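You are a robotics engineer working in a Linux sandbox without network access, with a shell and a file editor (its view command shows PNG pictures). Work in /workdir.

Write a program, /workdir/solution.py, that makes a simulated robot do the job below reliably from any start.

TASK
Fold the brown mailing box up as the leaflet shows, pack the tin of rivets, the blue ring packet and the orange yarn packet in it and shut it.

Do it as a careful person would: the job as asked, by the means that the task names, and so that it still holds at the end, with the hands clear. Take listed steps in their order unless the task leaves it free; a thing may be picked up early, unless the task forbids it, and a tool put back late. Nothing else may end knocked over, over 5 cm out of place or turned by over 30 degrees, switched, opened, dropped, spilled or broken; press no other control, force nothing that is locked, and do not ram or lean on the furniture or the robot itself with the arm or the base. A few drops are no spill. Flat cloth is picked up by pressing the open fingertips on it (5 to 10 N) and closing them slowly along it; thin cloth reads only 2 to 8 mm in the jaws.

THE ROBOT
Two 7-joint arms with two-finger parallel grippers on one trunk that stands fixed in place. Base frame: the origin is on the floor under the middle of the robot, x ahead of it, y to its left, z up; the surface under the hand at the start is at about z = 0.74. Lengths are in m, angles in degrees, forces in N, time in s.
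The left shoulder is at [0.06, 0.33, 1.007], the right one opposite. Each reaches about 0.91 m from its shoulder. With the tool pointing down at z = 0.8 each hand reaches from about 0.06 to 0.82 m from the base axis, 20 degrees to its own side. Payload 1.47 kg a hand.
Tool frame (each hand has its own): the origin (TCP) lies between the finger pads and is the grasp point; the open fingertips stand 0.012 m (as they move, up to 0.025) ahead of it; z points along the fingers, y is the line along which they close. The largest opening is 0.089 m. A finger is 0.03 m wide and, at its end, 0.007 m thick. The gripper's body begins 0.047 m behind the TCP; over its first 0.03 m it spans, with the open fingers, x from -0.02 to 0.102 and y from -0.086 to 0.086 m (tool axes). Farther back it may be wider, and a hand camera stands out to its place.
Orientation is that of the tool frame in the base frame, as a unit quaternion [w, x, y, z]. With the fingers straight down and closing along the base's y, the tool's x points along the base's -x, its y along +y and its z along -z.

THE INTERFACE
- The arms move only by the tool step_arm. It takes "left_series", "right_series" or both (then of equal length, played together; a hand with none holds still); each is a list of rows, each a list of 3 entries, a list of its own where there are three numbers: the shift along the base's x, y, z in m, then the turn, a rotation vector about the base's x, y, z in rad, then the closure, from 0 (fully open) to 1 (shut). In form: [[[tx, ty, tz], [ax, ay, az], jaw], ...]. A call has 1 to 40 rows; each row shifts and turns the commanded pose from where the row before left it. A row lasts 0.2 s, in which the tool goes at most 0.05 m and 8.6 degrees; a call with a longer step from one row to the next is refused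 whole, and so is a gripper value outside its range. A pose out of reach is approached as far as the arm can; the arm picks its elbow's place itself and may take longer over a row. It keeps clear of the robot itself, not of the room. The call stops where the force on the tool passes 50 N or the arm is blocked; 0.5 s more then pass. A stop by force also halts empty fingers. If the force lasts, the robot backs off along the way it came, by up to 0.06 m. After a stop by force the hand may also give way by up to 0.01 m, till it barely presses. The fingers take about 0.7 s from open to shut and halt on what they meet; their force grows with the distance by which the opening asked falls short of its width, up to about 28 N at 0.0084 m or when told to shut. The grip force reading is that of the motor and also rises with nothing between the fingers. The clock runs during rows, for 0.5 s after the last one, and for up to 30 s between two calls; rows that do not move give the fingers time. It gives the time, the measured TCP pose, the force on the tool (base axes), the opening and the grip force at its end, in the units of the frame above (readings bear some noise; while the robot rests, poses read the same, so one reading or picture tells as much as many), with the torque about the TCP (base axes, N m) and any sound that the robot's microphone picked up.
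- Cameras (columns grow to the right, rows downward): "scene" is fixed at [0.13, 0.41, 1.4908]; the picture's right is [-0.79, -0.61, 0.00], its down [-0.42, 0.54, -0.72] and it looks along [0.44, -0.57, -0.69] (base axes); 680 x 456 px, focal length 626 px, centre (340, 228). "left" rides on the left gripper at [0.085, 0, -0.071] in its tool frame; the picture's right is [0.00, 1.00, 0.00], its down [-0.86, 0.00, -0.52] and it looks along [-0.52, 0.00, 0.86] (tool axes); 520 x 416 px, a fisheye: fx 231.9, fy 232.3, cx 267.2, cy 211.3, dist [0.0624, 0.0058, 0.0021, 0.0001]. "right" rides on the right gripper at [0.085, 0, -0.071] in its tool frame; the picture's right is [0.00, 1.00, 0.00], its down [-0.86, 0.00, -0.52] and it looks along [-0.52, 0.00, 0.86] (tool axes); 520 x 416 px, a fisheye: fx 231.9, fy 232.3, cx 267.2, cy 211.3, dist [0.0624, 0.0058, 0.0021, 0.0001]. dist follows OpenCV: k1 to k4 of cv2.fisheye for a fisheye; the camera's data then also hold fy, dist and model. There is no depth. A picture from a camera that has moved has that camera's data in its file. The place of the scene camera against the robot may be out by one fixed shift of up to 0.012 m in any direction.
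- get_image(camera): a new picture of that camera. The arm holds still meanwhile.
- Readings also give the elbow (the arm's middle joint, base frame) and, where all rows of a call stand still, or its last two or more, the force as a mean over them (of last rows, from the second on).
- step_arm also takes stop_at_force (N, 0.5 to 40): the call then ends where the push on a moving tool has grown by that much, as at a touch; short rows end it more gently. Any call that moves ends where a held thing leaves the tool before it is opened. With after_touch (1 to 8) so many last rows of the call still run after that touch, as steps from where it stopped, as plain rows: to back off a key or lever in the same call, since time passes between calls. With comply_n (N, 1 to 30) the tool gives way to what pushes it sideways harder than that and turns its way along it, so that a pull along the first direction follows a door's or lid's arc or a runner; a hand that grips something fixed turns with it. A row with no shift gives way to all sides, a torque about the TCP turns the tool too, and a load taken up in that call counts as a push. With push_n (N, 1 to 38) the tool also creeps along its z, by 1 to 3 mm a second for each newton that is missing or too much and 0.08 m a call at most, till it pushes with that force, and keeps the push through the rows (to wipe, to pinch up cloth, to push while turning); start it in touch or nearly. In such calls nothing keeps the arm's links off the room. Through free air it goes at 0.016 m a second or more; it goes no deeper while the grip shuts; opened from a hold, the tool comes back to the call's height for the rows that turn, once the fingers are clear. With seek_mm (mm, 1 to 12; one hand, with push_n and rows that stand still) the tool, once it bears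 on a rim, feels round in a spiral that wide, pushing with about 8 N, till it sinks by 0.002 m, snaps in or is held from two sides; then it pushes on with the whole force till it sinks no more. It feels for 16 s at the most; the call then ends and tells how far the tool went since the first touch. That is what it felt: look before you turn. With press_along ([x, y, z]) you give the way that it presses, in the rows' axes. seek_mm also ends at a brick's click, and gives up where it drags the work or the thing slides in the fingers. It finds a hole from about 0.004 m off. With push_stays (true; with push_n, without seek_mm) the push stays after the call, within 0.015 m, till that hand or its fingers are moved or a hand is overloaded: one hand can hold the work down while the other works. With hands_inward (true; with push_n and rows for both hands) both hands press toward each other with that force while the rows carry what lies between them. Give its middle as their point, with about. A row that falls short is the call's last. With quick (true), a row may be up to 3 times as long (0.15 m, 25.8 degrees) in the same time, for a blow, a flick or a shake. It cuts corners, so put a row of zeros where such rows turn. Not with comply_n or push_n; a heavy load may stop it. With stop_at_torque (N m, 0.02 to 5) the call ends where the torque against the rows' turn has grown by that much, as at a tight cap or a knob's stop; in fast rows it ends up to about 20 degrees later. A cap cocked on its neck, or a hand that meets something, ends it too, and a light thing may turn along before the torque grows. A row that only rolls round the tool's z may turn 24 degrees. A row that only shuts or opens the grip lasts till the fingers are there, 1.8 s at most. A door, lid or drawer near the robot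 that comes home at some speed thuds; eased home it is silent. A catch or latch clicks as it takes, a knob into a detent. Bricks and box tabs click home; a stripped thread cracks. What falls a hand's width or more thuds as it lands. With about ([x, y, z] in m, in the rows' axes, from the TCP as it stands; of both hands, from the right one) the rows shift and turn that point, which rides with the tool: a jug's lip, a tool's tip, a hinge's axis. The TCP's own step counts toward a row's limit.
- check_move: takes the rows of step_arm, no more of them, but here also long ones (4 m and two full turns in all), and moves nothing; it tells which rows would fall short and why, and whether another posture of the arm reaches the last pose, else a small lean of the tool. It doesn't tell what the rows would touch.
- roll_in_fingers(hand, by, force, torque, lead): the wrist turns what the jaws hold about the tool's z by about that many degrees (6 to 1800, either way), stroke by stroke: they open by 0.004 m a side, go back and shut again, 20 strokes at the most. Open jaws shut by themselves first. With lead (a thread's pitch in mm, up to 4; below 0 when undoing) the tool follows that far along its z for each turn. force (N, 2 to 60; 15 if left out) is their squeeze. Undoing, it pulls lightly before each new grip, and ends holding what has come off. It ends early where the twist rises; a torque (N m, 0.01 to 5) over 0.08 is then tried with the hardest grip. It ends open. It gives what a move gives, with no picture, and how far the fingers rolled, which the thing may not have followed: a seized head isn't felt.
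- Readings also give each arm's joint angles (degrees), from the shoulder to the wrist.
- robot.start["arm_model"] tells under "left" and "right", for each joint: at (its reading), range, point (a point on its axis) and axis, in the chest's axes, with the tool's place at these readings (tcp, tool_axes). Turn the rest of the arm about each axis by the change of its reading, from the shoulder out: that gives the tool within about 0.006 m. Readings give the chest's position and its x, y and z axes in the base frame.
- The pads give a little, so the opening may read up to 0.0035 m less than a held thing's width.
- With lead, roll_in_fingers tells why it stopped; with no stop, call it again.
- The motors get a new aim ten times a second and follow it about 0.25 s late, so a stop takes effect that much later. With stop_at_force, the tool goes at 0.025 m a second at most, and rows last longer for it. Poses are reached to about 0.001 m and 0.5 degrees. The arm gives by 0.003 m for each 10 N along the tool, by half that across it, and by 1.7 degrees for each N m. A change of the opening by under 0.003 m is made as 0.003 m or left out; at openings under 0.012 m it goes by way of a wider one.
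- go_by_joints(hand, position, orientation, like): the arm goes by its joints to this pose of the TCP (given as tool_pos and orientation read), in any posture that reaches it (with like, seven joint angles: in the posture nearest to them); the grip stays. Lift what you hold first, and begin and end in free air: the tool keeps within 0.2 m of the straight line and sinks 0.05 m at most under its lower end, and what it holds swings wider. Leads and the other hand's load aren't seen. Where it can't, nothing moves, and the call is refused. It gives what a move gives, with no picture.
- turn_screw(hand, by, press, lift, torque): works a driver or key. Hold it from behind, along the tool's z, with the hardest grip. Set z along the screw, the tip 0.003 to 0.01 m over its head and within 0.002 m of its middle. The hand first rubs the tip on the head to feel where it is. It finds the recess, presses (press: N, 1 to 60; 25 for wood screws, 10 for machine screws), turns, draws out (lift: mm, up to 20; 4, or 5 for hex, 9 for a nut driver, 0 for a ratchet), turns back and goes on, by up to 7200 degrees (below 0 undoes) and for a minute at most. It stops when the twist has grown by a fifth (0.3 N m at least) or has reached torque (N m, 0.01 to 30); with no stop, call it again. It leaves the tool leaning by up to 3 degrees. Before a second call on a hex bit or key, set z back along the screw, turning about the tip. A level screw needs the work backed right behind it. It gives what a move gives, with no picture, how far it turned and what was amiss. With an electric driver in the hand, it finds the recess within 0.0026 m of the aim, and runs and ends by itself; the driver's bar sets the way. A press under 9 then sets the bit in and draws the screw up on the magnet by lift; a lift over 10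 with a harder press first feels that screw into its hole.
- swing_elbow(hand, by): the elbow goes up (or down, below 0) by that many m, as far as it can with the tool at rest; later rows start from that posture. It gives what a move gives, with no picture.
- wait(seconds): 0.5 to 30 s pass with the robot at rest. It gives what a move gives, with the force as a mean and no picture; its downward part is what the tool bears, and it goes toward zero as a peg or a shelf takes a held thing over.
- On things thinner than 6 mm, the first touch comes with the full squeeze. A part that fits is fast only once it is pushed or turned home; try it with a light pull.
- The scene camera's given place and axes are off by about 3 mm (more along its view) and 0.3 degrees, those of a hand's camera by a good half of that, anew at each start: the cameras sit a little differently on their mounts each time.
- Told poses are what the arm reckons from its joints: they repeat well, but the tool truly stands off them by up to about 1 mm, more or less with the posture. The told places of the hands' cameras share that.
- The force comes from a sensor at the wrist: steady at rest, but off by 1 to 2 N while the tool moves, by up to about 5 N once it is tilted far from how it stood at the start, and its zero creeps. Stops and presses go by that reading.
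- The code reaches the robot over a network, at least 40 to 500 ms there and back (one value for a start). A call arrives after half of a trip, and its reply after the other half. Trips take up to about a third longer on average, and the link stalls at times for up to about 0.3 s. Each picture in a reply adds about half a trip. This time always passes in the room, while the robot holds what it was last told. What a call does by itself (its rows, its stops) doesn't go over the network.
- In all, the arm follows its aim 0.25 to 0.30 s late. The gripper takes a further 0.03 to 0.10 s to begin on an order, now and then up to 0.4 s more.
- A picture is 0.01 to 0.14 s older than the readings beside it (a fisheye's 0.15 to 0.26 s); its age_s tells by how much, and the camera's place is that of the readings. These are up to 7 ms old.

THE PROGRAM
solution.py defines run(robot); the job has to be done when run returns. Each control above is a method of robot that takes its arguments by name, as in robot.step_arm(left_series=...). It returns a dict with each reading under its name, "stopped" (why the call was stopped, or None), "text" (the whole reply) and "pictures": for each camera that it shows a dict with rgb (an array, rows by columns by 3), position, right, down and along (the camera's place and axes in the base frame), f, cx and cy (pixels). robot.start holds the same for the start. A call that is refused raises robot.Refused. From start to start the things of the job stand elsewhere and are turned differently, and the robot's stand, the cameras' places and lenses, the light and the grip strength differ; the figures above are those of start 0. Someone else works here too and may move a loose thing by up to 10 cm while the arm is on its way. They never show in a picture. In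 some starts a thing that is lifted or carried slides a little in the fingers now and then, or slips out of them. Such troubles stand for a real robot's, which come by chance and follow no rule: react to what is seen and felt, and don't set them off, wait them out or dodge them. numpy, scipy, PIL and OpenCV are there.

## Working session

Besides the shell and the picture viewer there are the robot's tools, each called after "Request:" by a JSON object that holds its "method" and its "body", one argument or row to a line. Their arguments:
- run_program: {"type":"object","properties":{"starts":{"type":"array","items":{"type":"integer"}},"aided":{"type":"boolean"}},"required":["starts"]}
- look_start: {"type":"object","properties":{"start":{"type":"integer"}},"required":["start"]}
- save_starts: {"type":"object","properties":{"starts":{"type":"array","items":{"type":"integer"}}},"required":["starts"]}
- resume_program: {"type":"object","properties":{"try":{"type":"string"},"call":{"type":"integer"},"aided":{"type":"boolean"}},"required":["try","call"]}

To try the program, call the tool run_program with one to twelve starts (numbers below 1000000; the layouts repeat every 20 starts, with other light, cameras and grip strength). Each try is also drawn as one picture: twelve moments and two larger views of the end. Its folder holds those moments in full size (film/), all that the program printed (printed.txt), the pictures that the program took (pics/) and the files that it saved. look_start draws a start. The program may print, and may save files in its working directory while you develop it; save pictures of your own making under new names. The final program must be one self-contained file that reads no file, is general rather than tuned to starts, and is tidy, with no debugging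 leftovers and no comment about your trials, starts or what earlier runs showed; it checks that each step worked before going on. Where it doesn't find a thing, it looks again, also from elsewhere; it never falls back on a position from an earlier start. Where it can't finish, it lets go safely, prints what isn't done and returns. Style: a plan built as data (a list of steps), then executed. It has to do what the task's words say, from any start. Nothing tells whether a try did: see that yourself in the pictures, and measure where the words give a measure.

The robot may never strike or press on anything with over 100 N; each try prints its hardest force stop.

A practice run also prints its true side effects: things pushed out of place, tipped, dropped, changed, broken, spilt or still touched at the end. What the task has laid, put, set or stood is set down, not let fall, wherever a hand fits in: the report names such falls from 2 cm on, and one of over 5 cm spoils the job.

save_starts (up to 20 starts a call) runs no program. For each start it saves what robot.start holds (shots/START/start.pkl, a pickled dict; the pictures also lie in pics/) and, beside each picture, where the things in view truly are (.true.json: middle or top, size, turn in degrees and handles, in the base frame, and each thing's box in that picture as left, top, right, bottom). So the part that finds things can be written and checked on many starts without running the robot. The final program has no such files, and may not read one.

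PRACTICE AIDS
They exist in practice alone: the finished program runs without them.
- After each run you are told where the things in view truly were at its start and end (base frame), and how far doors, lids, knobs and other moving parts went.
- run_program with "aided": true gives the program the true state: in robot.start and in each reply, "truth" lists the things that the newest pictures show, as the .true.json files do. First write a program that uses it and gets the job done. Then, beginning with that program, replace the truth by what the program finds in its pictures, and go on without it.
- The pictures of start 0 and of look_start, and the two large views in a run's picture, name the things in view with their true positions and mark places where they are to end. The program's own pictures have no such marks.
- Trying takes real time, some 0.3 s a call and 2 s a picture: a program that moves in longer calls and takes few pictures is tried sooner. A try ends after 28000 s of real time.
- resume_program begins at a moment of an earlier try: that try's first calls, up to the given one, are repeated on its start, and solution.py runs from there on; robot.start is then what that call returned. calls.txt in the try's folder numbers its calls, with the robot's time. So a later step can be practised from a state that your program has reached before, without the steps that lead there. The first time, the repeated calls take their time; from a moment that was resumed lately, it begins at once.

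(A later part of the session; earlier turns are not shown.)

Request:
{"method": "run_program", "body": {
  "starts": [0,3,4,7,8,9,15,17],
  "aided": true
}}

```text
start 0: the program ran to its end; ended at 843 s after 407 calls; force stops 0; side effects: none; picture: runs/051_start0/film.png
truly, at the start (base frame, m): brown mailing box middle [0.569, -0.113, 0.741], turned 158.0 degrees; tin of rivets middle [0.588, 0.152, 0.754], turned -38.0 degrees; brown mailing box inside top [0.568, -0.114, 0.743], turned 158.0 degrees; blue ring packet middle [0.638, 0.215, 0.754], turned -38.0 degrees; orange yarn packet middle [0.686, 0.276, 0.754], turned -38.0 degrees; brown mailing box right back ear middle [0.441, -0.167, 0.741], turned to 0.0 degrees (shut 90.0, open 0.0); brown mailing box back wall middle [0.532, -0.205, 0.741], turned to -0.0 degrees (shut 90.0, open 0.0); brown mailing box right lid wing middle [0.413, -0.262, 0.741], turned to 0.0 degrees (shut 90.0, open 0.0); brown mailing box right side middle [0.477, -0.076, 0.741], turned to 0.0 degrees (shut 90.0, open 0.0); brown mailing box lid middle [0.497, -0.292, 0.741], turned to 0.0 degrees (shut 90.0, open 0.0); small picking board middle [0.638, 0.215, 0.743], turned -38.0 degrees; brown mailing box left back ear middle [0.624, -0.241, 0.741], turned to 0.0 degrees (shut 90.0, open 0.0); brown mailing box left lid wing middle [0.579, -0.328, 0.741], turned to 0.0 degrees (shut 90.0, open 0.0); brown mailing box lid flap middle [0.464, -0.375, 0.741], turned to 0.0 degrees (shut 90.0, open 0.0); brown mailing box right front ear middle [0.515, 0.019, 0.741], turned to -0.0 degrees (shut 90.0, open 0.0); brown mailing box left side middle [0.661, -0.149, 0.741], turned to -0.0 degrees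 (shut 90.0, open 0.0)
truly, at the end (base frame, m): brown mailing box middle [0.54, -0.043, 0.741], turned 178.0 degrees; tin of rivets middle [0.574, -0.067, 0.751], turned -98.0 degrees; brown mailing box inside top [0.539, -0.045, 0.743], turned 178.0 degrees; blue ring packet middle [0.509, -0.063, 0.751], turned -92.0 degrees; orange yarn packet middle [0.687, 0.276, 0.754], turned -38.0 degrees; brown mailing box lid flap middle [0.531, -0.256, 0.882], turned to 66.4 degrees (shut 90.0, open 0.0); brown mailing box left lid wing middle [0.604, -0.202, 0.833], turned to 92.8 degrees (shut 90.0, open 0.0); brown mailing box right lid wing middle [0.463, -0.196, 0.833], turned to 95.3 degrees (shut 90.0, open 0.0); brown mailing box lid middle [0.533, -0.208, 0.818], turned to -0.1 degrees (shut 90.0, open 0.0); brown mailing box left back ear middle [0.588, -0.119, 0.764], turned to 88.5 degrees (shut 90.0, open 0.0); brown mailing box right back ear middle [0.485, -0.115, 0.764], turned to 89.6 degrees (shut 90.0, open 0.0); brown mailing box wall top middle [0.542, 0.03, 0.787], turned to 89.3 degrees (shut 90.0, open 0.0); brown mailing box back wall middle [0.536, -0.137, 0.756], turned to 41.1 degrees (shut 90.0, open 0.0); brown mailing box left side middle [0.616, -0.047, 0.764], turned to 89.1 degrees (shut 90.0, open 0.0); brown mailing box right side middle [0.463, -0.04, 0.764], turned to 89.1 degrees (shut 90.0, open 0.0); brown mailing box inner wall middle [0.542, 0.026, 0.764], turned to 89.8 degrees (shut 90.0, open 0.0)
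truly, parts that move: brown mailing box right back ear turns from 90 (shut) to 0 (open) degrees: 0 at the start, 0 to 154.1 on the way, 89.6 at the end; brown mailing box back wall turns from 90 (shut) to 0 (open) degrees: -0 at the start, -0.1 to 91.4 on the way, 41.1 at the end; brown mailing box right lid wing turns from 90 (shut) to 0 (open) degrees: 0 at the start, 0 to 160.2 on the way, 95.3 at the end; brown mailing box right side turns from 90 (shut) to 0 (open) degrees: 0 at the start, 0 to 122.8 on the way, 89.1 at the end; brown mailing box lid turns from 90 (shut) to 0 (open) degrees: 0 at the start, -0.2 to 0.7 on the way, -0.1 at the end; brown mailing box left back ear turns from 90 (shut) to 0 (open) degrees: 0 at the start, 0 to 152.2 on the way, 88.5 at the end; brown mailing box left lid wing turns from 90 (shut) to 0 (open) degrees: 0 at the start, 0 to 156.1 on the way, 92.8 at the end; brown mailing box lid flap turns from 90 (shut) to 0 (open) degrees: 0 at the start, 0 to 119.6 on the way, 66.4 at the end

start 3: the program ran to its end; ended at 478 s after 254 calls; force stops 0; side effects: none; picture: runs/051_start3/film.png
truly, at the start (base frame, m): brown mailing box middle [0.424, -0.256, 0.741], turned -177.0 degrees; tin of rivets middle [0.501, 0.041, 0.754], turned -88.0 degrees; brown mailing box inside top [0.424, -0.258, 0.743], turned -177.0 degrees; blue ring packet middle [0.581, 0.045, 0.754], turned -88.0 degrees; orange yarn packet middle [0.659, 0.048, 0.754], turned -88.0 degrees; small picking board middle [0.581, 0.045, 0.743], turned -88.0 degrees; brown mailing box inner wall middle [0.416, -0.106, 0.741], turned to 0.0 degrees (shut 90.0, open 0.0); brown mailing box wall top middle [0.417, -0.131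, 0.741], turned to -0.0 degrees (shut 90.0, open 0.0); red club t-shirt middle [0.511, 0.328, 0.77], its own corners (two of the hem, then the upper outer ends) [[0.477, 0.312, 0.747], [0.504, 0.31, 0.741], [0.569, 0.242, 0.741], [0.483, 0.428, 0.741]], the middle of its top edge [0.554, 0.354, 0.741], 21% lying open; brown mailing box left front ear middle [0.517, -0.15, 0.741], turned to -0.0 degrees (shut 90.0, open 0.0); brown mailing box front wall middle [0.418, -0.157, 0.741], turned to -0.0 degrees (shut 90.0, open 0.0); brown mailing box right side middle [0.325, -0.262, 0.741], turned to -0.0 degrees (shut 90.0, open 0.0); brown mailing box back wall middle [0.429, -0.356, 0.741], turned to -0.0 degrees (shut 90.0, open 0.0); brown mailing box right front ear middle [0.319, -0.16, 0.741], turned to -0.0 degrees (shut 90.0, open 0.0); brown mailing box right back ear middle [0.33, -0.36, 0.741], turned to 0.0 degrees (shut 90.0, open 0.0); brown mailing box left side middle [0.523, -0.251, 0.741], turned to -0.0 degrees (shut 90.0, open 0.0)
truly, at the end (base frame, m): brown mailing box middle [0.408, -0.237, 0.742], turned -179.0 degrees; tin of rivets middle [0.501, 0.041, 0.754], turned -88.0 degrees; brown mailing box inside top [0.408, -0.239, 0.743], turned -179.0 degrees; blue ring packet middle [0.581, 0.045, 0.754], turned -88.0 degrees; orange yarn packet middle [0.659, 0.048, 0.754], turned -88.0 degrees; brown mailing box inner wall middle [0.407, -0.15, 0.795], turned to 73.1 degrees (shut 90.0, open 0.0); brown mailing box wall top middle [0.407, -0.132, 0.78], turned to 23.2 degrees (shut 90.0, open 0.0); brown mailing box front wall middle [0.407, -0.147, 0.759], turned to 51.6 degrees (shut 90.0, open 0.0); brown mailing box right front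 ear middle [0.351, -0.159, 0.771], turned to 78.1 degrees (shut 90.0, open 0.0); brown mailing box left front ear middle [0.463, -0.158, 0.771], turned to 78.9 degrees (shut 90.0, open 0.0); brown mailing box left back ear middle [0.468, -0.313, 0.77], turned to 83.1 degrees (shut 90.0, open 0.0); brown mailing box right back ear middle [0.351, -0.314, 0.77], turned to 83.5 degrees (shut 90.0, open 0.0); brown mailing box back wall middle [0.41, -0.337, 0.742], turned to -0.0 degrees (shut 90.0, open 0.0); brown mailing box left side middle [0.491, -0.236, 0.763], turned to 73.7 degrees (shut 90.0, open 0.0); brown mailing box right side middle [0.326, -0.239, 0.763], turned to 73.6 degrees (shut 90.0, open 0.0); brown mailing box lid middle [0.412, -0.431, 0.741], turned to 0.0 degrees (shut 90.0, open 0.0)
truly, parts that move: brown mailing box inner wall turns from 90 (shut) to 0 (open) degrees: 0 at the start, 0 to 124.7 on the way, 73.1 at the end; brown mailing box wall top turns from 90 (shut) to 0 (open) degrees: -0 at the start, -0 to 75.2 on the way, 23.2 at the end; brown mailing box left front ear turns from 90 (shut) to 0 (open) degrees: -0 at the start, -0 to 137.7 on the way, 78.9 at the end; brown mailing box front wall turns from 90 (shut) to 0 (open) degrees: -0 at the start, -0 to 92.7 on the way, 51.6 at the end; brown mailing box right side turns from 90 (shut) to 0 (open) degrees: -0 at the start, -0 to 125 on the way, 73.6 at the end; brown mailing box back wall turns from 90 (shut) to 0 (open) degrees: -0 at the start, -1.3 to 1.3 on the way, -0 at the end; brown mailing box right front ear turns from 90 (shut) to 0 (open) degrees: -0 at the start, -0 to 135.9 on the way, 78.1 at the end; brown mailing box right back ear turns from 90 (shut) to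 0 (open) degrees: 0 at the start, 0 to 152.8 on the way, 83.5 at the end

start 4: the program ran to its end; ended at 305 s after 149 calls; force stops 0; side effects: spares box is still touched; picture: runs/051_start4/film.png
truly, at the start (base frame, m): brown mailing box middle [0.665, -0.262, 0.741], turned -173.0 degrees; tin of rivets middle [0.517, 0.032, 0.754], turned -40.0 degrees; brown mailing box inside top [0.665, -0.263, 0.743], turned -173.0 degrees; blue ring packet middle [0.569, 0.093, 0.754], turned -40.0 degrees; orange yarn packet middle [0.619, 0.153, 0.754], turned -40.0 degrees; small picking board middle [0.569, 0.093, 0.743], turned -40.0 degrees; brown mailing box right front ear middle [0.553, -0.174, 0.741], turned to -0.0 degrees (shut 90.0, open 0.0); brown mailing box right side middle [0.566, -0.275, 0.741], turned to -0.0 degrees (shut 90.0, open 0.0); brown mailing box right back ear middle [0.579, -0.372, 0.741], turned to 0.0 degrees (shut 90.0, open 0.0); brown mailing box front wall middle [0.652, -0.163, 0.741], turned to -0.0 degrees (shut 90.0, open 0.0); brown mailing box inner wall middle [0.645, -0.112, 0.741], turned to 0.0 degrees (shut 90.0, open 0.0); brown mailing box wall top middle [0.648, -0.138, 0.741], turned to -0.0 degrees (shut 90.0, open 0.0); red club t-shirt middle [0.661, 0.428, 0.77], its own corners (two of the hem, then the upper outer ends) [[0.627, 0.413, 0.747], [0.654, 0.41, 0.741], [0.719, 0.342, 0.741], [0.633, 0.528, 0.741]], the middle of its top edge [0.703, 0.454, 0.741], 21% lying open; brown mailing box right lid wing middle [0.602, -0.468, 0.741], turned to 0.0 degrees (shut 90.0, open 0.0); brown mailing box back wall middle [0.677, -0.36, 0.741], turned to -0.0 degrees (shut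 90.0, open 0.0)
truly, at the end (base frame, m): brown mailing box middle [0.548, -0.238, 0.741], turned -175.0 degrees; tin of rivets middle [0.517, 0.032, 0.754], turned -40.0 degrees; brown mailing box inside top [0.548, -0.24, 0.743], turned -175.0 degrees; blue ring packet middle [0.569, 0.093, 0.754], turned -40.0 degrees; orange yarn packet middle [0.619, 0.153, 0.754], turned -40.0 degrees; brown mailing box right back ear middle [0.494, -0.316, 0.771], turned to 89.8 degrees (shut 90.0, open 0.0); brown mailing box back wall middle [0.556, -0.337, 0.741], turned to 0.1 degrees (shut 90.0, open 0.0); brown mailing box left back ear middle [0.615, -0.306, 0.772], turned to 89.3 degrees (shut 90.0, open 0.0); brown mailing box right side middle [0.464, -0.245, 0.763], turned to 70.1 degrees (shut 90.0, open 0.0); brown mailing box left side middle [0.633, -0.231, 0.763], turned to 68.2 degrees (shut 90.0, open 0.0); brown mailing box front wall middle [0.54, -0.139, 0.742], turned to 0.1 degrees (shut 90.0, open 0.0); brown mailing box right front ear middle [0.456, -0.143, 0.763], turned to 0.0 degrees (shut 90.0, open 0.0); brown mailing box left front ear middle [0.624, -0.13, 0.762], turned to 0.0 degrees (shut 90.0, open 0.0); brown mailing box wall top middle [0.538, -0.113, 0.742], turned to -0.0 degrees (shut 90.0, open 0.0); brown mailing box lid middle [0.564, -0.431, 0.742], turned to -0.0 degrees (shut 90.0, open 0.0); brown mailing box right lid wing middle [0.476, -0.441, 0.742], turned to 0.1 degrees (shut 90.0, open 0.0)
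truly, parts that move: brown mailing box right front ear turns from 90 (shut) to 0 (open) degrees: -0 at the start, -0 to -0 on the way, 0 at the end; brown mailing box right side turns from 90 (shut) to 0 (open) degrees: -0 at the start, -0 to 126.2 on the way, 70.1 at the end; brown mailing box right back ear turns from 90 (shut) to 0 (open) degrees: 0 at the start, 0 to 152.4 on the way, 89.8 at the end; brown mailing box front wall turns from 90 (shut) to 0 (open) degrees: -0 at the start, -0 to 0.1 on the way, 0.1 at the end; brown mailing box inner wall turns from 90 (shut) to 0 (open) degrees: 0 at the start, 0 to 0 on the way, -0 at the end; brown mailing box wall top turns from 90 (shut) to 0 (open) degrees: -0 at the start, -0 to -0 on the way, -0 at the end; brown mailing box right lid wing turns from 90 (shut) to 0 (open) degrees: 0 at the start, 0 to 0.1 on the way, 0.1 at the end; brown mailing box back wall turns from 90 (shut) to 0 (open) degrees: -0 at the start, -0 to 0.1 on the way, 0.1 at the end

start 7: the program ran to its end; ended at 456 s after 237 calls; force stops 0; side effects: spares box front is still touched; spares box roll is still touched; spares box inner is still touched; picture: runs/051_start7/film.png
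truly, at the start (base frame, m): brown mailing box middle [0.41, -0.202, 0.741], turned 147.0 degrees; tin of rivets middle [0.501, 0.096, 0.754], turned 36.0 degrees; brown mailing box inside top [0.41, -0.204, 0.743], turned 147.0 degrees; blue ring packet middle [0.454, 0.16, 0.754], turned 36.0 degrees; orange yarn packet middle [0.407, 0.223, 0.754], turned 36.0 degrees; brown mailing box front wall middle [0.464, -0.119, 0.741], turned to -0.0 degrees (shut 90.0, open 0.0); brown mailing box left side middle [0.494, -0.256, 0.741], turned to -0.0 degrees (shut 90.0, open 0.0); brown mailing box right side middle [0.327, -0.149, 0.741], turned to 0.0 degrees (shut 90.0, open 0.0); brown mailing box wall top middle [0.478, -0.097, 0.741], turned to -0.0 degrees (shut 90.0, open 0.0); brown mailing box back wall middle [0.357, -0.286, 0.741], turned to -0.0 degrees (shut 90.0, open 0.0); brown mailing box left front ear middle [0.549, -0.17, 0.741], turned to -0.0 degrees (shut 90.0, open 0.0); brown mailing box right front ear middle [0.382, -0.063, 0.741], turned to -0.0 degrees (shut 90.0, open 0.0); brown mailing box inner wall middle [0.492, -0.076, 0.741], turned to 0.0 degrees (shut 90.0, open 0.0); brown mailing box left back ear middle [0.441, -0.339, 0.741], turned to 0.0 degrees (shut 90.0, open 0.0); brown mailing box right back ear middle [0.274, -0.232, 0.741], turned to 0.0 degrees (shut 90.0, open 0.0); small picking board middle [0.454, 0.16, 0.743], turned 36.0 degrees
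truly, at the end (base frame, m): brown mailing box middle [0.414, -0.16, 0.754], turned 179.0 degrees; tin of rivets middle [0.501, 0.096, 0.754], turned 36.0 degrees; brown mailing box inside top [0.414, -0.162, 0.755], turned 179.0 degrees; blue ring packet middle [0.454, 0.16, 0.754], turned 36.0 degrees; orange yarn packet middle [0.407, 0.223, 0.754], turned 36.0 degrees; brown mailing box front wall middle [0.416, -0.08, 0.787], turned to 72.9 degrees (shut 90.0, open 0.0); brown mailing box inner wall middle [0.415, -0.098, 0.812], turned to 106.9 degrees (shut 90.0, open 0.0); brown mailing box left front ear middle [0.467, -0.09, 0.79], turned to 86.4 degrees (shut 90.0, open 0.0); brown mailing box right front ear middle [0.364, -0.088, 0.79], turned to 86.4 degrees (shut 90.0, open 0.0); brown mailing box right back ear middle [0.358, -0.238, 0.769], turned to 82.4 degrees (shut 90.0, open 0.0); brown mailing box left back ear middle [0.467, -0.241, 0.769], turned to 81.5 degrees (shut 90.0, open 0.0); brown mailing box left side middle [0.494, -0.164, 0.776], turned to 82.2 degrees (shut 90.0, open 0.0); brown mailing box right side middle [0.335, -0.161, 0.776], turned to 82.2 degrees (shut 90.0, open 0.0); brown mailing box back wall middle [0.412, -0.258, 0.743], turned to 4.9 degrees (shut 90.0, open 0.0); brown mailing box lid middle [0.411, -0.352, 0.741], turned to 2.8 degrees (shut 90.0, open 0.0); brown mailing box right lid wing middle [0.321, -0.353, 0.742], turned to 0.2 degrees (shut 90.0, open 0.0)
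truly, parts that move: brown mailing box front wall turns from 90 (shut) to 0 (open) degrees: -0 at the start, -0 to 90.7 on the way, 72.9 at the end; brown mailing box left side turns from 90 (shut) to 0 (open) degrees: -0 at the start, -0 to 125.5 on the way, 82.2 at the end; brown mailing box right side turns from 90 (shut) to 0 (open) degrees: 0 at the start, 0 to 124.9 on the way, 82.2 at the end; brown mailing box wall top turns from 90 (shut) to 0 (open) degrees: -0 at the start, -0 to 66.5 on the way, 1 at the end; brown mailing box back wall turns from 90 (shut) to 0 (open) degrees: -0 at the start, -1.5 to 4.9 on the way, 4.9 at the end; brown mailing box left front ear turns from 90 (shut) to 0 (open) degrees: -0 at the start, -0 to 138.2 on the way, 86.4 at the end; brown mailing box right front ear turns from 90 (shut) to 0 (open) degrees: -0 at the start, -0 to 136.3 on the way, 86.4 at the end; brown mailing box inner wall turns from 90 (shut) to 0 (open) degrees: 0 at the start, 0 to 127.9 on the way, 106.9 at the end

start 8: the program ran to its end; ended at 529 s after 270 calls; force stops 0; side effects: none; picture: runs/051_start8/film.png
truly, at the start (base frame, m): brown mailing box middle [0.619, -0.349, 0.741], turned -176.0 degrees; tin of rivets middle [0.646, 0.077, 0.754], turned 95.0 degrees; brown mailing box inside top [0.619, -0.351, 0.743], turned -176.0 degrees; blue ring packet middle [0.567, 0.071, 0.754], turned 95.0 degrees; orange yarn packet middle [0.489, 0.064, 0.754], turned 95.0 degrees; brown mailing box right front ear middle [0.513, -0.254, 0.741], turned to -0.0 degrees (shut 90.0, open 0.0); small picking board middle [0.567, 0.071, 0.743], turned 95.0 degrees; brown mailing box right side middle [0.52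, -0.356, 0.741], turned to -0.0 degrees (shut 90.0, open 0.0); brown mailing box right back ear middle [0.527, -0.454, 0.741], turned to 0.0 degrees (shut 90.0, open 0.0); brown mailing box front wall middle [0.612, -0.25, 0.741], turned to -0.0 degrees (shut 90.0, open 0.0); brown mailing box wall top middle [0.611, -0.224, 0.741], turned to -0.0 degrees (shut 90.0, open 0.0); brown mailing box inner wall middle [0.609, -0.199, 0.741], turned to 0.0 degrees (shut 90.0, open 0.0); brown mailing box back wall middle [0.625, -0.448, 0.741], turned to -0.0 degrees (shut 90.0, open 0.0); red club t-shirt middle [0.611, 0.328, 0.77], its own corners (two of the hem, then the upper outer ends) [[0.577, 0.312, 0.747], [0.604, 0.31, 0.741], [0.669, 0.242, 0.741], [0.583, 0.428, 0.741]], the middle of its top edge [0.654, 0.354, 0.741], 21% lying open; brown mailing box right lid wing middle [0.543, -0.551, 0.741], turned to 0.0 degrees (shut 90.0, open 0.0); brown mailing box left front ear middle [0.711, -0.241, 0.741], turned to -0.0 degrees (shut 90.0, open 0.0)
truly, at the end (base frame, m): brown mailing box middle [0.503, -0.213, 0.741], turned -177.0 degrees; tin of rivets middle [0.646, 0.077, 0.754], turned 95.0 degrees; brown mailing box inside top [0.503, -0.215, 0.743], turned -177.0 degrees; blue ring packet middle [0.567, 0.071, 0.754], turned 95.0 degrees; orange yarn packet middle [0.489, 0.064, 0.754], turned 95.0 degrees; brown mailing box inner wall middle [0.498, -0.125, 0.797], turned to 64.0 degrees (shut 90.0, open 0.0); brown mailing box wall top middle [0.497, -0.108, 0.78], turned to 27.7 degrees (shut 90.0, open 0.0); brown mailing box front wall middle [0.498, -0.123, 0.759], turned to 51.5 degrees (shut 90.0, open 0.0); brown mailing box right back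 ear middle [0.448, -0.291, 0.771], turned to 87.3 degrees (shut 90.0, open 0.0); brown mailing box right front ear middle [0.442, -0.137, 0.771], turned to 76.8 degrees (shut 90.0, open 0.0); brown mailing box left front ear middle [0.555, -0.131, 0.771], turned to 77.9 degrees (shut 90.0, open 0.0); brown mailing box left back ear middle [0.566, -0.283, 0.771], turned to 89.0 degrees (shut 90.0, open 0.0); brown mailing box back wall middle [0.509, -0.312, 0.742], turned to 0.0 degrees (shut 90.0, open 0.0); brown mailing box right side middle [0.42, -0.218, 0.763], turned to 72.2 degrees (shut 90.0, open 0.0); brown mailing box left side middle [0.586, -0.208, 0.763], turned to 72.4 degrees (shut 90.0, open 0.0); brown mailing box lid middle [0.514, -0.406, 0.742], turned to -0.0 degrees (shut 90.0, open 0.0)
truly, parts that move: brown mailing box right front ear turns from 90 (shut) to 0 (open) degrees: -0 at the start, -0 to 134 on the way, 76.8 at the end; brown mailing box right side turns from 90 (shut) to 0 (open) degrees: -0 at the start, -0 to 122.8 on the way, 72.2 at the end; brown mailing box right back ear turns from 90 (shut) to 0 (open) degrees: 0 at the start, 0 to 153.1 on the way, 87.3 at the end; brown mailing box front wall turns from 90 (shut) to 0 (open) degrees: -0 at the start, -0 to 92.2 on the way, 51.5 at the end; brown mailing box wall top turns from 90 (shut) to 0 (open) degrees: -0 at the start, -0 to 75.2 on the way, 27.7 at the end; brown mailing box inner wall turns from 90 (shut) to 0 (open) degrees: 0 at the start, 0 to 110.4 on the way, 64 at the end; brown mailing box back wall turns from 90 (shut) to 0 (open) degrees: -0 at the start, -1.5 to 0.7 on the way, 0 at the end; brown mailing box right lid wing turns from 90 (shut) to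 0 (open) degrees: 0 at the start, 0 to 0.2 on the way, 0.2 at the end

start 9: the program ran to its end; ended at 112 s after 67 calls; force stops 2, the hardest at 50 N; side effects: spares box is still touched; picture: runs/051_start9/film.png
truly, at the start (base frame, m): brown mailing box middle [0.402, -0.054, 0.741], turned 178.0 degrees; tin of rivets middle [0.366, 0.262, 0.754], turned -78.0 degrees; brown mailing box inside top [0.402, -0.056, 0.743], turned 178.0 degrees; blue ring packet middle [0.444, 0.278, 0.754], turned -78.0 degrees; orange yarn packet middle [0.521, 0.294, 0.754], turned -78.0 degrees; brown mailing box left side middle [0.501, -0.058, 0.741], turned to 0.0 degrees (shut 90.0, open 0.0); brown mailing box left front ear middle [0.504, 0.044, 0.741], turned to -0.0 degrees (shut 90.0, open 0.0); brown mailing box front wall middle [0.405, 0.045, 0.741], turned to -0.0 degrees (shut 90.0, open 0.0); brown mailing box wall top middle [0.406, 0.071, 0.741], turned to -0.0 degrees (shut 90.0, open 0.0); brown mailing box inner wall middle [0.407, 0.096, 0.741], turned to 0.0 degrees (shut 90.0, open 0.0); box folding leaflet middle [0.702, -0.088, 0.873], turned -94.0 degrees; brown mailing box left back ear middle [0.497, -0.157, 0.741], turned to 0.0 degrees (shut 90.0, open 0.0); small picking board middle [0.444, 0.278, 0.743], turned -78.0 degrees; brown mailing box back wall middle [0.398, -0.154, 0.741], turned to -0.0 degrees (shut 90.0, open 0.0); brown mailing box right side middle [0.303, -0.051, 0.741], turned to 0.0 degrees (shut 90.0, open 0.0); brown mailing box right front ear middle [0.306, 0.051, 0.741], turned to -0.0 degrees (shut 90.0, open 0.0)
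truly, at the end (base frame, m): brown mailing box middle [0.423, -0.043, 0.741], turned -178.0 degrees; tin of rivets middle [0.366, 0.262, 0.754], turned -78.0 degrees; brown mailing box inside top [0.423, -0.045, 0.743], turned -178.0 degrees; blue ring packet middle [0.444, 0.278, 0.754], turned -78.0 degrees; orange yarn packet middle [0.521, 0.294, 0.754], turned -78.0 degrees; brown mailing box right side middle [0.324, -0.047, 0.742], turned to 0.3 degrees (shut 90.0, open 0.0); brown mailing box front wall middle [0.419, 0.056, 0.742], turned to 0.1 degrees (shut 90.0, open 0.0); brown mailing box right back ear middle [0.327, -0.145, 0.742], turned to 0.1 degrees (shut 90.0, open 0.0); brown mailing box wall top middle [0.418, 0.082, 0.742], turned to -0.0 degrees (shut 90.0, open 0.0); brown mailing box left side middle [0.522, -0.04, 0.742], turned to 0.1 degrees (shut 90.0, open 0.0); brown mailing box right front ear middle [0.32, 0.055, 0.742], turned to 0.0 degrees (shut 90.0, open 0.0); brown mailing box inner wall middle [0.417, 0.107, 0.742], turned to -0.0 degrees (shut 90.0, open 0.0); brown mailing box left front ear middle [0.518, 0.062, 0.742], turned to 0.0 degrees (shut 90.0, open 0.0); brown mailing box back wall middle [0.426, -0.142, 0.741], turned to 0.0 degrees (shut 90.0, open 0.0); brown mailing box left back ear middle [0.525, -0.138, 0.742], turned to 0.1 degrees (shut 90.0, open 0.0); brown mailing box right lid wing middle [0.341, -0.242, 0.742], turned to 0.2 degrees (shut 90.0, open 0.0)
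truly, parts that move: brown mailing box left side turns from 90 (shut) to 0 (open) degrees: 0 at the start, 0 to 0.1 on the way, 0.1 at the end; brown mailing box left front ear turns from 90 (shut) to 0 (open) degrees: -0 at the start, -0 to -0 on the way, 0 at the end; brown mailing box front wall turns from 90 (shut) to 0 (open) degrees: -0 at the start, -0 to 0.1 on the way, 0.1 at the end; brown mailing box wall top turns from 90 (shut) to 0 (open) degrees: -0 at the start, -0 to -0 on the way, -0 at the end; brown mailing box inner wall turns from 90 (shut) to 0 (open) degrees: 0 at the start, 0 to 0 on the way, -0 at the end; brown mailing box left back ear turns from 90 (shut) to 0 (open) degrees: 0 at the start, 0 to 0.1 on the way, 0.1 at the end; brown mailing box back wall turns from 90 (shut) to 0 (open) degrees: -0 at the start, -0 to -0 on the way, 0 at the end; brown mailing box right side turns from 90 (shut) to 0 (open) degrees: 0 at the start, 0 to 0.3 on the way, 0.3 at the end

start 15: the program ran to its end; ended at 924 s after 479 calls; force stops 0; side effects: none; picture: runs/051_start15/film.png
truly, at the start (base frame, m): brown mailing box middle [0.416, -0.178, 0.741], turned 148.0 degrees; tin of rivets middle [0.42, 0.246, 0.754], turned 146.0 degrees; brown mailing box inside top [0.415, -0.179, 0.743], turned 148.0 degrees; blue ring packet middle [0.376, 0.179, 0.754], turned 146.0 degrees; orange yarn packet middle [0.333, 0.114, 0.754], turned 146.0 degrees; small picking board middle [0.376, 0.179, 0.743], turned 146.0 degrees; brown mailing box front wall middle [0.468, -0.093, 0.741], turned to -0.0 degrees (shut 90.0, open 0.0); brown mailing box wall top middle [0.481, -0.071, 0.741], turned to -0.0 degrees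 (shut 90.0, open 0.0); brown mailing box left side middle [0.5, -0.23, 0.741], turned to 0.0 degrees (shut 90.0, open 0.0); brown mailing box right side middle [0.331, -0.126, 0.741], turned to 0.0 degrees (shut 90.0, open 0.0); brown mailing box left front ear middle [0.553, -0.143, 0.741], turned to -0.0 degrees (shut 90.0, open 0.0); brown mailing box inner wall middle [0.495, -0.049, 0.741], turned to 0.0 degrees (shut 90.0, open 0.0); brown mailing box right front ear middle [0.385, -0.039, 0.741], turned to -0.0 degrees (shut 90.0, open 0.0); brown mailing box back wall middle [0.364, -0.262, 0.741], turned to -0.0 degrees (shut 90.0, open 0.0); brown mailing box left back ear middle [0.448, -0.313, 0.741], turned to 0.0 degrees (shut 90.0, open 0.0); brown mailing box right back ear middle [0.28, -0.21, 0.741], turned to 0.0 degrees (shut 90.0, open 0.0)
truly, at the end (base frame, m): brown mailing box middle [0.418, -0.064, 0.741], turned 180.0 degrees; brown mailing box inside top [0.418, -0.066, 0.743], turned 180.0 degrees; brown mailing box wall top middle [0.418, 0.01, 0.787], turned to 89.2 degrees (shut 90.0, open 0.0); brown mailing box back wall middle [0.418, -0.141, 0.764], turned to 89.4 degrees (shut 90.0, open 0.0); brown mailing box lid middle [0.418, -0.069, 0.786], turned to 90.9 degrees (shut 90.0, open 0.0); brown mailing box lid flap middle [0.418, 0.002, 0.768], turned to 89.1 degrees (shut 90.0, open 0.0); brown mailing box front wall middle [0.418, 0.013, 0.764], turned to 89.3 degrees (shut 90.0, open 0.0); brown mailing box inner wall middle [0.418, 0.006, 0.764], turned to 89.9 degrees (shut 90.0, open 0.0); brown mailing box left back ear middle [0.469, -0.137, 0.764], turned to 89.5 degrees (shut 90.0, open 0.0); brown mailing box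 left front ear middle [0.466, 0.009, 0.764], turned to 89.6 degrees (shut 90.0, open 0.0); brown mailing box right lid wing middle [0.347, -0.066, 0.769], turned to 95.6 degrees (shut 90.0, open 0.0); brown mailing box left lid wing middle [0.489, -0.067, 0.769], turned to 93.6 degrees (shut 90.0, open 0.0); brown mailing box right side middle [0.341, -0.064, 0.764], turned to 89.1 degrees (shut 90.0, open 0.0); brown mailing box left side middle [0.495, -0.064, 0.764], turned to 89.1 degrees (shut 90.0, open 0.0); small picking board middle [0.375, 0.18, 0.743], turned 147.0 degrees; box folding leaflet middle [0.72, -0.198, 0.873], turned -104.0 degrees
truly, parts that move: brown mailing box front wall turns from 90 (shut) to 0 (open) degrees: -0 at the start, -0.1 to 93.1 on the way, 89.3 at the end; brown mailing box wall top turns from 90 (shut) to 0 (open) degrees: -0 at the start, -0 to 97.8 on the way, 89.2 at the end; brown mailing box left side turns from 90 (shut) to 0 (open) degrees: 0 at the start, 0 to 123 on the way, 89.1 at the end; brown mailing box right side turns from 90 (shut) to 0 (open) degrees: 0 at the start, 0 to 122.8 on the way, 89.1 at the end; brown mailing box left front ear turns from 90 (shut) to 0 (open) degrees: -0 at the start, -0 to 138.2 on the way, 89.6 at the end; brown mailing box inner wall turns from 90 (shut) to 0 (open) degrees: 0 at the start, 0 to 110.1 on the way, 89.9 at the end; brown mailing box right front ear turns from 90 (shut) to 0 (open) degrees: -0 at the start, -0 to 134.7 on the way, 89.6 at the end; brown mailing box back wall turns from 90 (shut) to 0 (open) degrees: -0 at the start, -0.2 to 91.4 on the way, 89.4 at the end

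start 17: the program ran to its end; ended at 595 s after 267 calls; force stops 0; side effects: spares box front is still touched; spares box roll is still touched; spares box inner is still touched; picture: runs/051_start17/film.png
truly, at the start (base frame, m): brown mailing box middle [0.561, -0.275, 0.741], turned -159.0 degrees; tin of rivets middle [0.52, 0.025, 0.754], turned -8.0 degrees; brown mailing box inside top [0.561, -0.277, 0.743], turned -159.0 degrees; blue ring packet middle [0.531, 0.104, 0.754], turned -8.0 degrees; orange yarn packet middle [0.541, 0.182, 0.754], turned -8.0 degrees; brown mailing box right side middle [0.468, -0.311, 0.741], turned to -0.0 degrees (shut 90.0, open 0.0); brown mailing box right front ear middle [0.431, -0.216, 0.741], turned to -0.0 degrees (shut 90.0, open 0.0); brown mailing box front wall middle [0.525, -0.183, 0.741], turned to -0.0 degrees (shut 90.0, open 0.0); brown mailing box right back ear middle [0.504, -0.403, 0.741], turned to 0.0 degrees (shut 90.0, open 0.0); brown mailing box wall top middle [0.515, -0.159, 0.741], turned to -0.0 degrees (shut 90.0, open 0.0); brown mailing box back wall middle [0.597, -0.368, 0.741], turned to -0.0 degrees (shut 90.0, open 0.0); brown mailing box inner wall middle [0.506, -0.135, 0.741], turned to 0.0 degrees (shut 90.0, open 0.0); small picking board middle [0.531, 0.104, 0.743], turned -8.0 degrees; brown mailing box left side middle [0.653, -0.239, 0.741], turned to -0.0 degrees (shut 90.0, open 0.0); brown mailing box left front ear middle [0.616, -0.144, 0.741], turned to -0.0 degrees (shut 90.0, open 0.0); brown mailing box right lid wing middle [0.549, -0.49, 0.741], turned to 0.0 degrees (shut 90.0, open 0.0)
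truly, at the end (base frame, m): brown mailing box middle [0.497, -0.223, 0.753], turned -176.0 degrees; tin of rivets middle [0.52, 0.025, 0.754], turned -8.0 degrees; brown mailing box inside top [0.497, -0.225, 0.754], turned -176.0 degrees; blue ring packet middle [0.531, 0.104, 0.754], turned -8.0 degrees; orange yarn packet middle [0.541, 0.182, 0.754], turned -8.0 degrees; brown mailing box inner wall middle [0.493, -0.164, 0.806], turned to 111.0 degrees (shut 90.0, open 0.0); brown mailing box front wall middle [0.492, -0.145, 0.784], turned to 78.0 degrees (shut 90.0, open 0.0); brown mailing box wall top middle [0.492, -0.143, 0.81], turned to 3.2 degrees (shut 90.0, open 0.0); brown mailing box right front ear middle [0.442, -0.156, 0.786], turned to 87.8 degrees (shut 90.0, open 0.0); brown mailing box left front ear middle [0.542, -0.149, 0.786], turned to 87.8 degrees (shut 90.0, open 0.0); brown mailing box right back ear middle [0.449, -0.305, 0.768], turned to 83.3 degrees (shut 90.0, open 0.0); brown mailing box right side middle [0.419, -0.231, 0.775], turned to 84.9 degrees (shut 90.0, open 0.0); brown mailing box left back ear middle [0.555, -0.299, 0.768], turned to 80.6 degrees (shut 90.0, open 0.0); brown mailing box left side middle [0.575, -0.221, 0.775], turned to 84.9 degrees (shut 90.0, open 0.0); brown mailing box back wall middle [0.503, -0.322, 0.742], turned to 4.7 degrees (shut 90.0, open 0.0); brown mailing box lid middle [0.509, -0.415, 0.742], turned to 2.3 degrees (shut 90.0, open 0.0)
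truly, parts that move: brown mailing box right side turns from 90 (shut) to 0 (open) degrees: -0 at the start, -0 to 124.4 on the way, 84.9 at the end; brown mailing box right front ear turns from 90 (shut) to 0 (open) degrees: -0 at the start, -0 to 139.2 on the way, 87.8 at the end; brown mailing box front wall turns from 90 (shut) to 0 (open) degrees: -0 at the start, -0.1 to 92.5 on the way, 78 at the end; brown mailing box right back ear turns from 90 (shut) to 0 (open) degrees: 0 at the start, 0 to 151.4 on the way, 83.3 at the end; brown mailing box wall top turns from 90 (shut) to 0 (open) degrees: -0 at the start, -0 to 82.3 on the way, 3.2 at the end; brown mailing box back wall turns from 90 (shut) to 0 (open) degrees: -0 at the start, -1.4 to 4.7 on the way, 4.7 at the end; brown mailing box inner wall turns from 90 (shut) to 0 (open) degrees: 0 at the start, 0 to 125.3 on the way, 111 at the end; brown mailing box left side turns from 90 (shut) to 0 (open) degrees: -0 at the start, -0 to 124.3 on the way, 84.9 at the end
```

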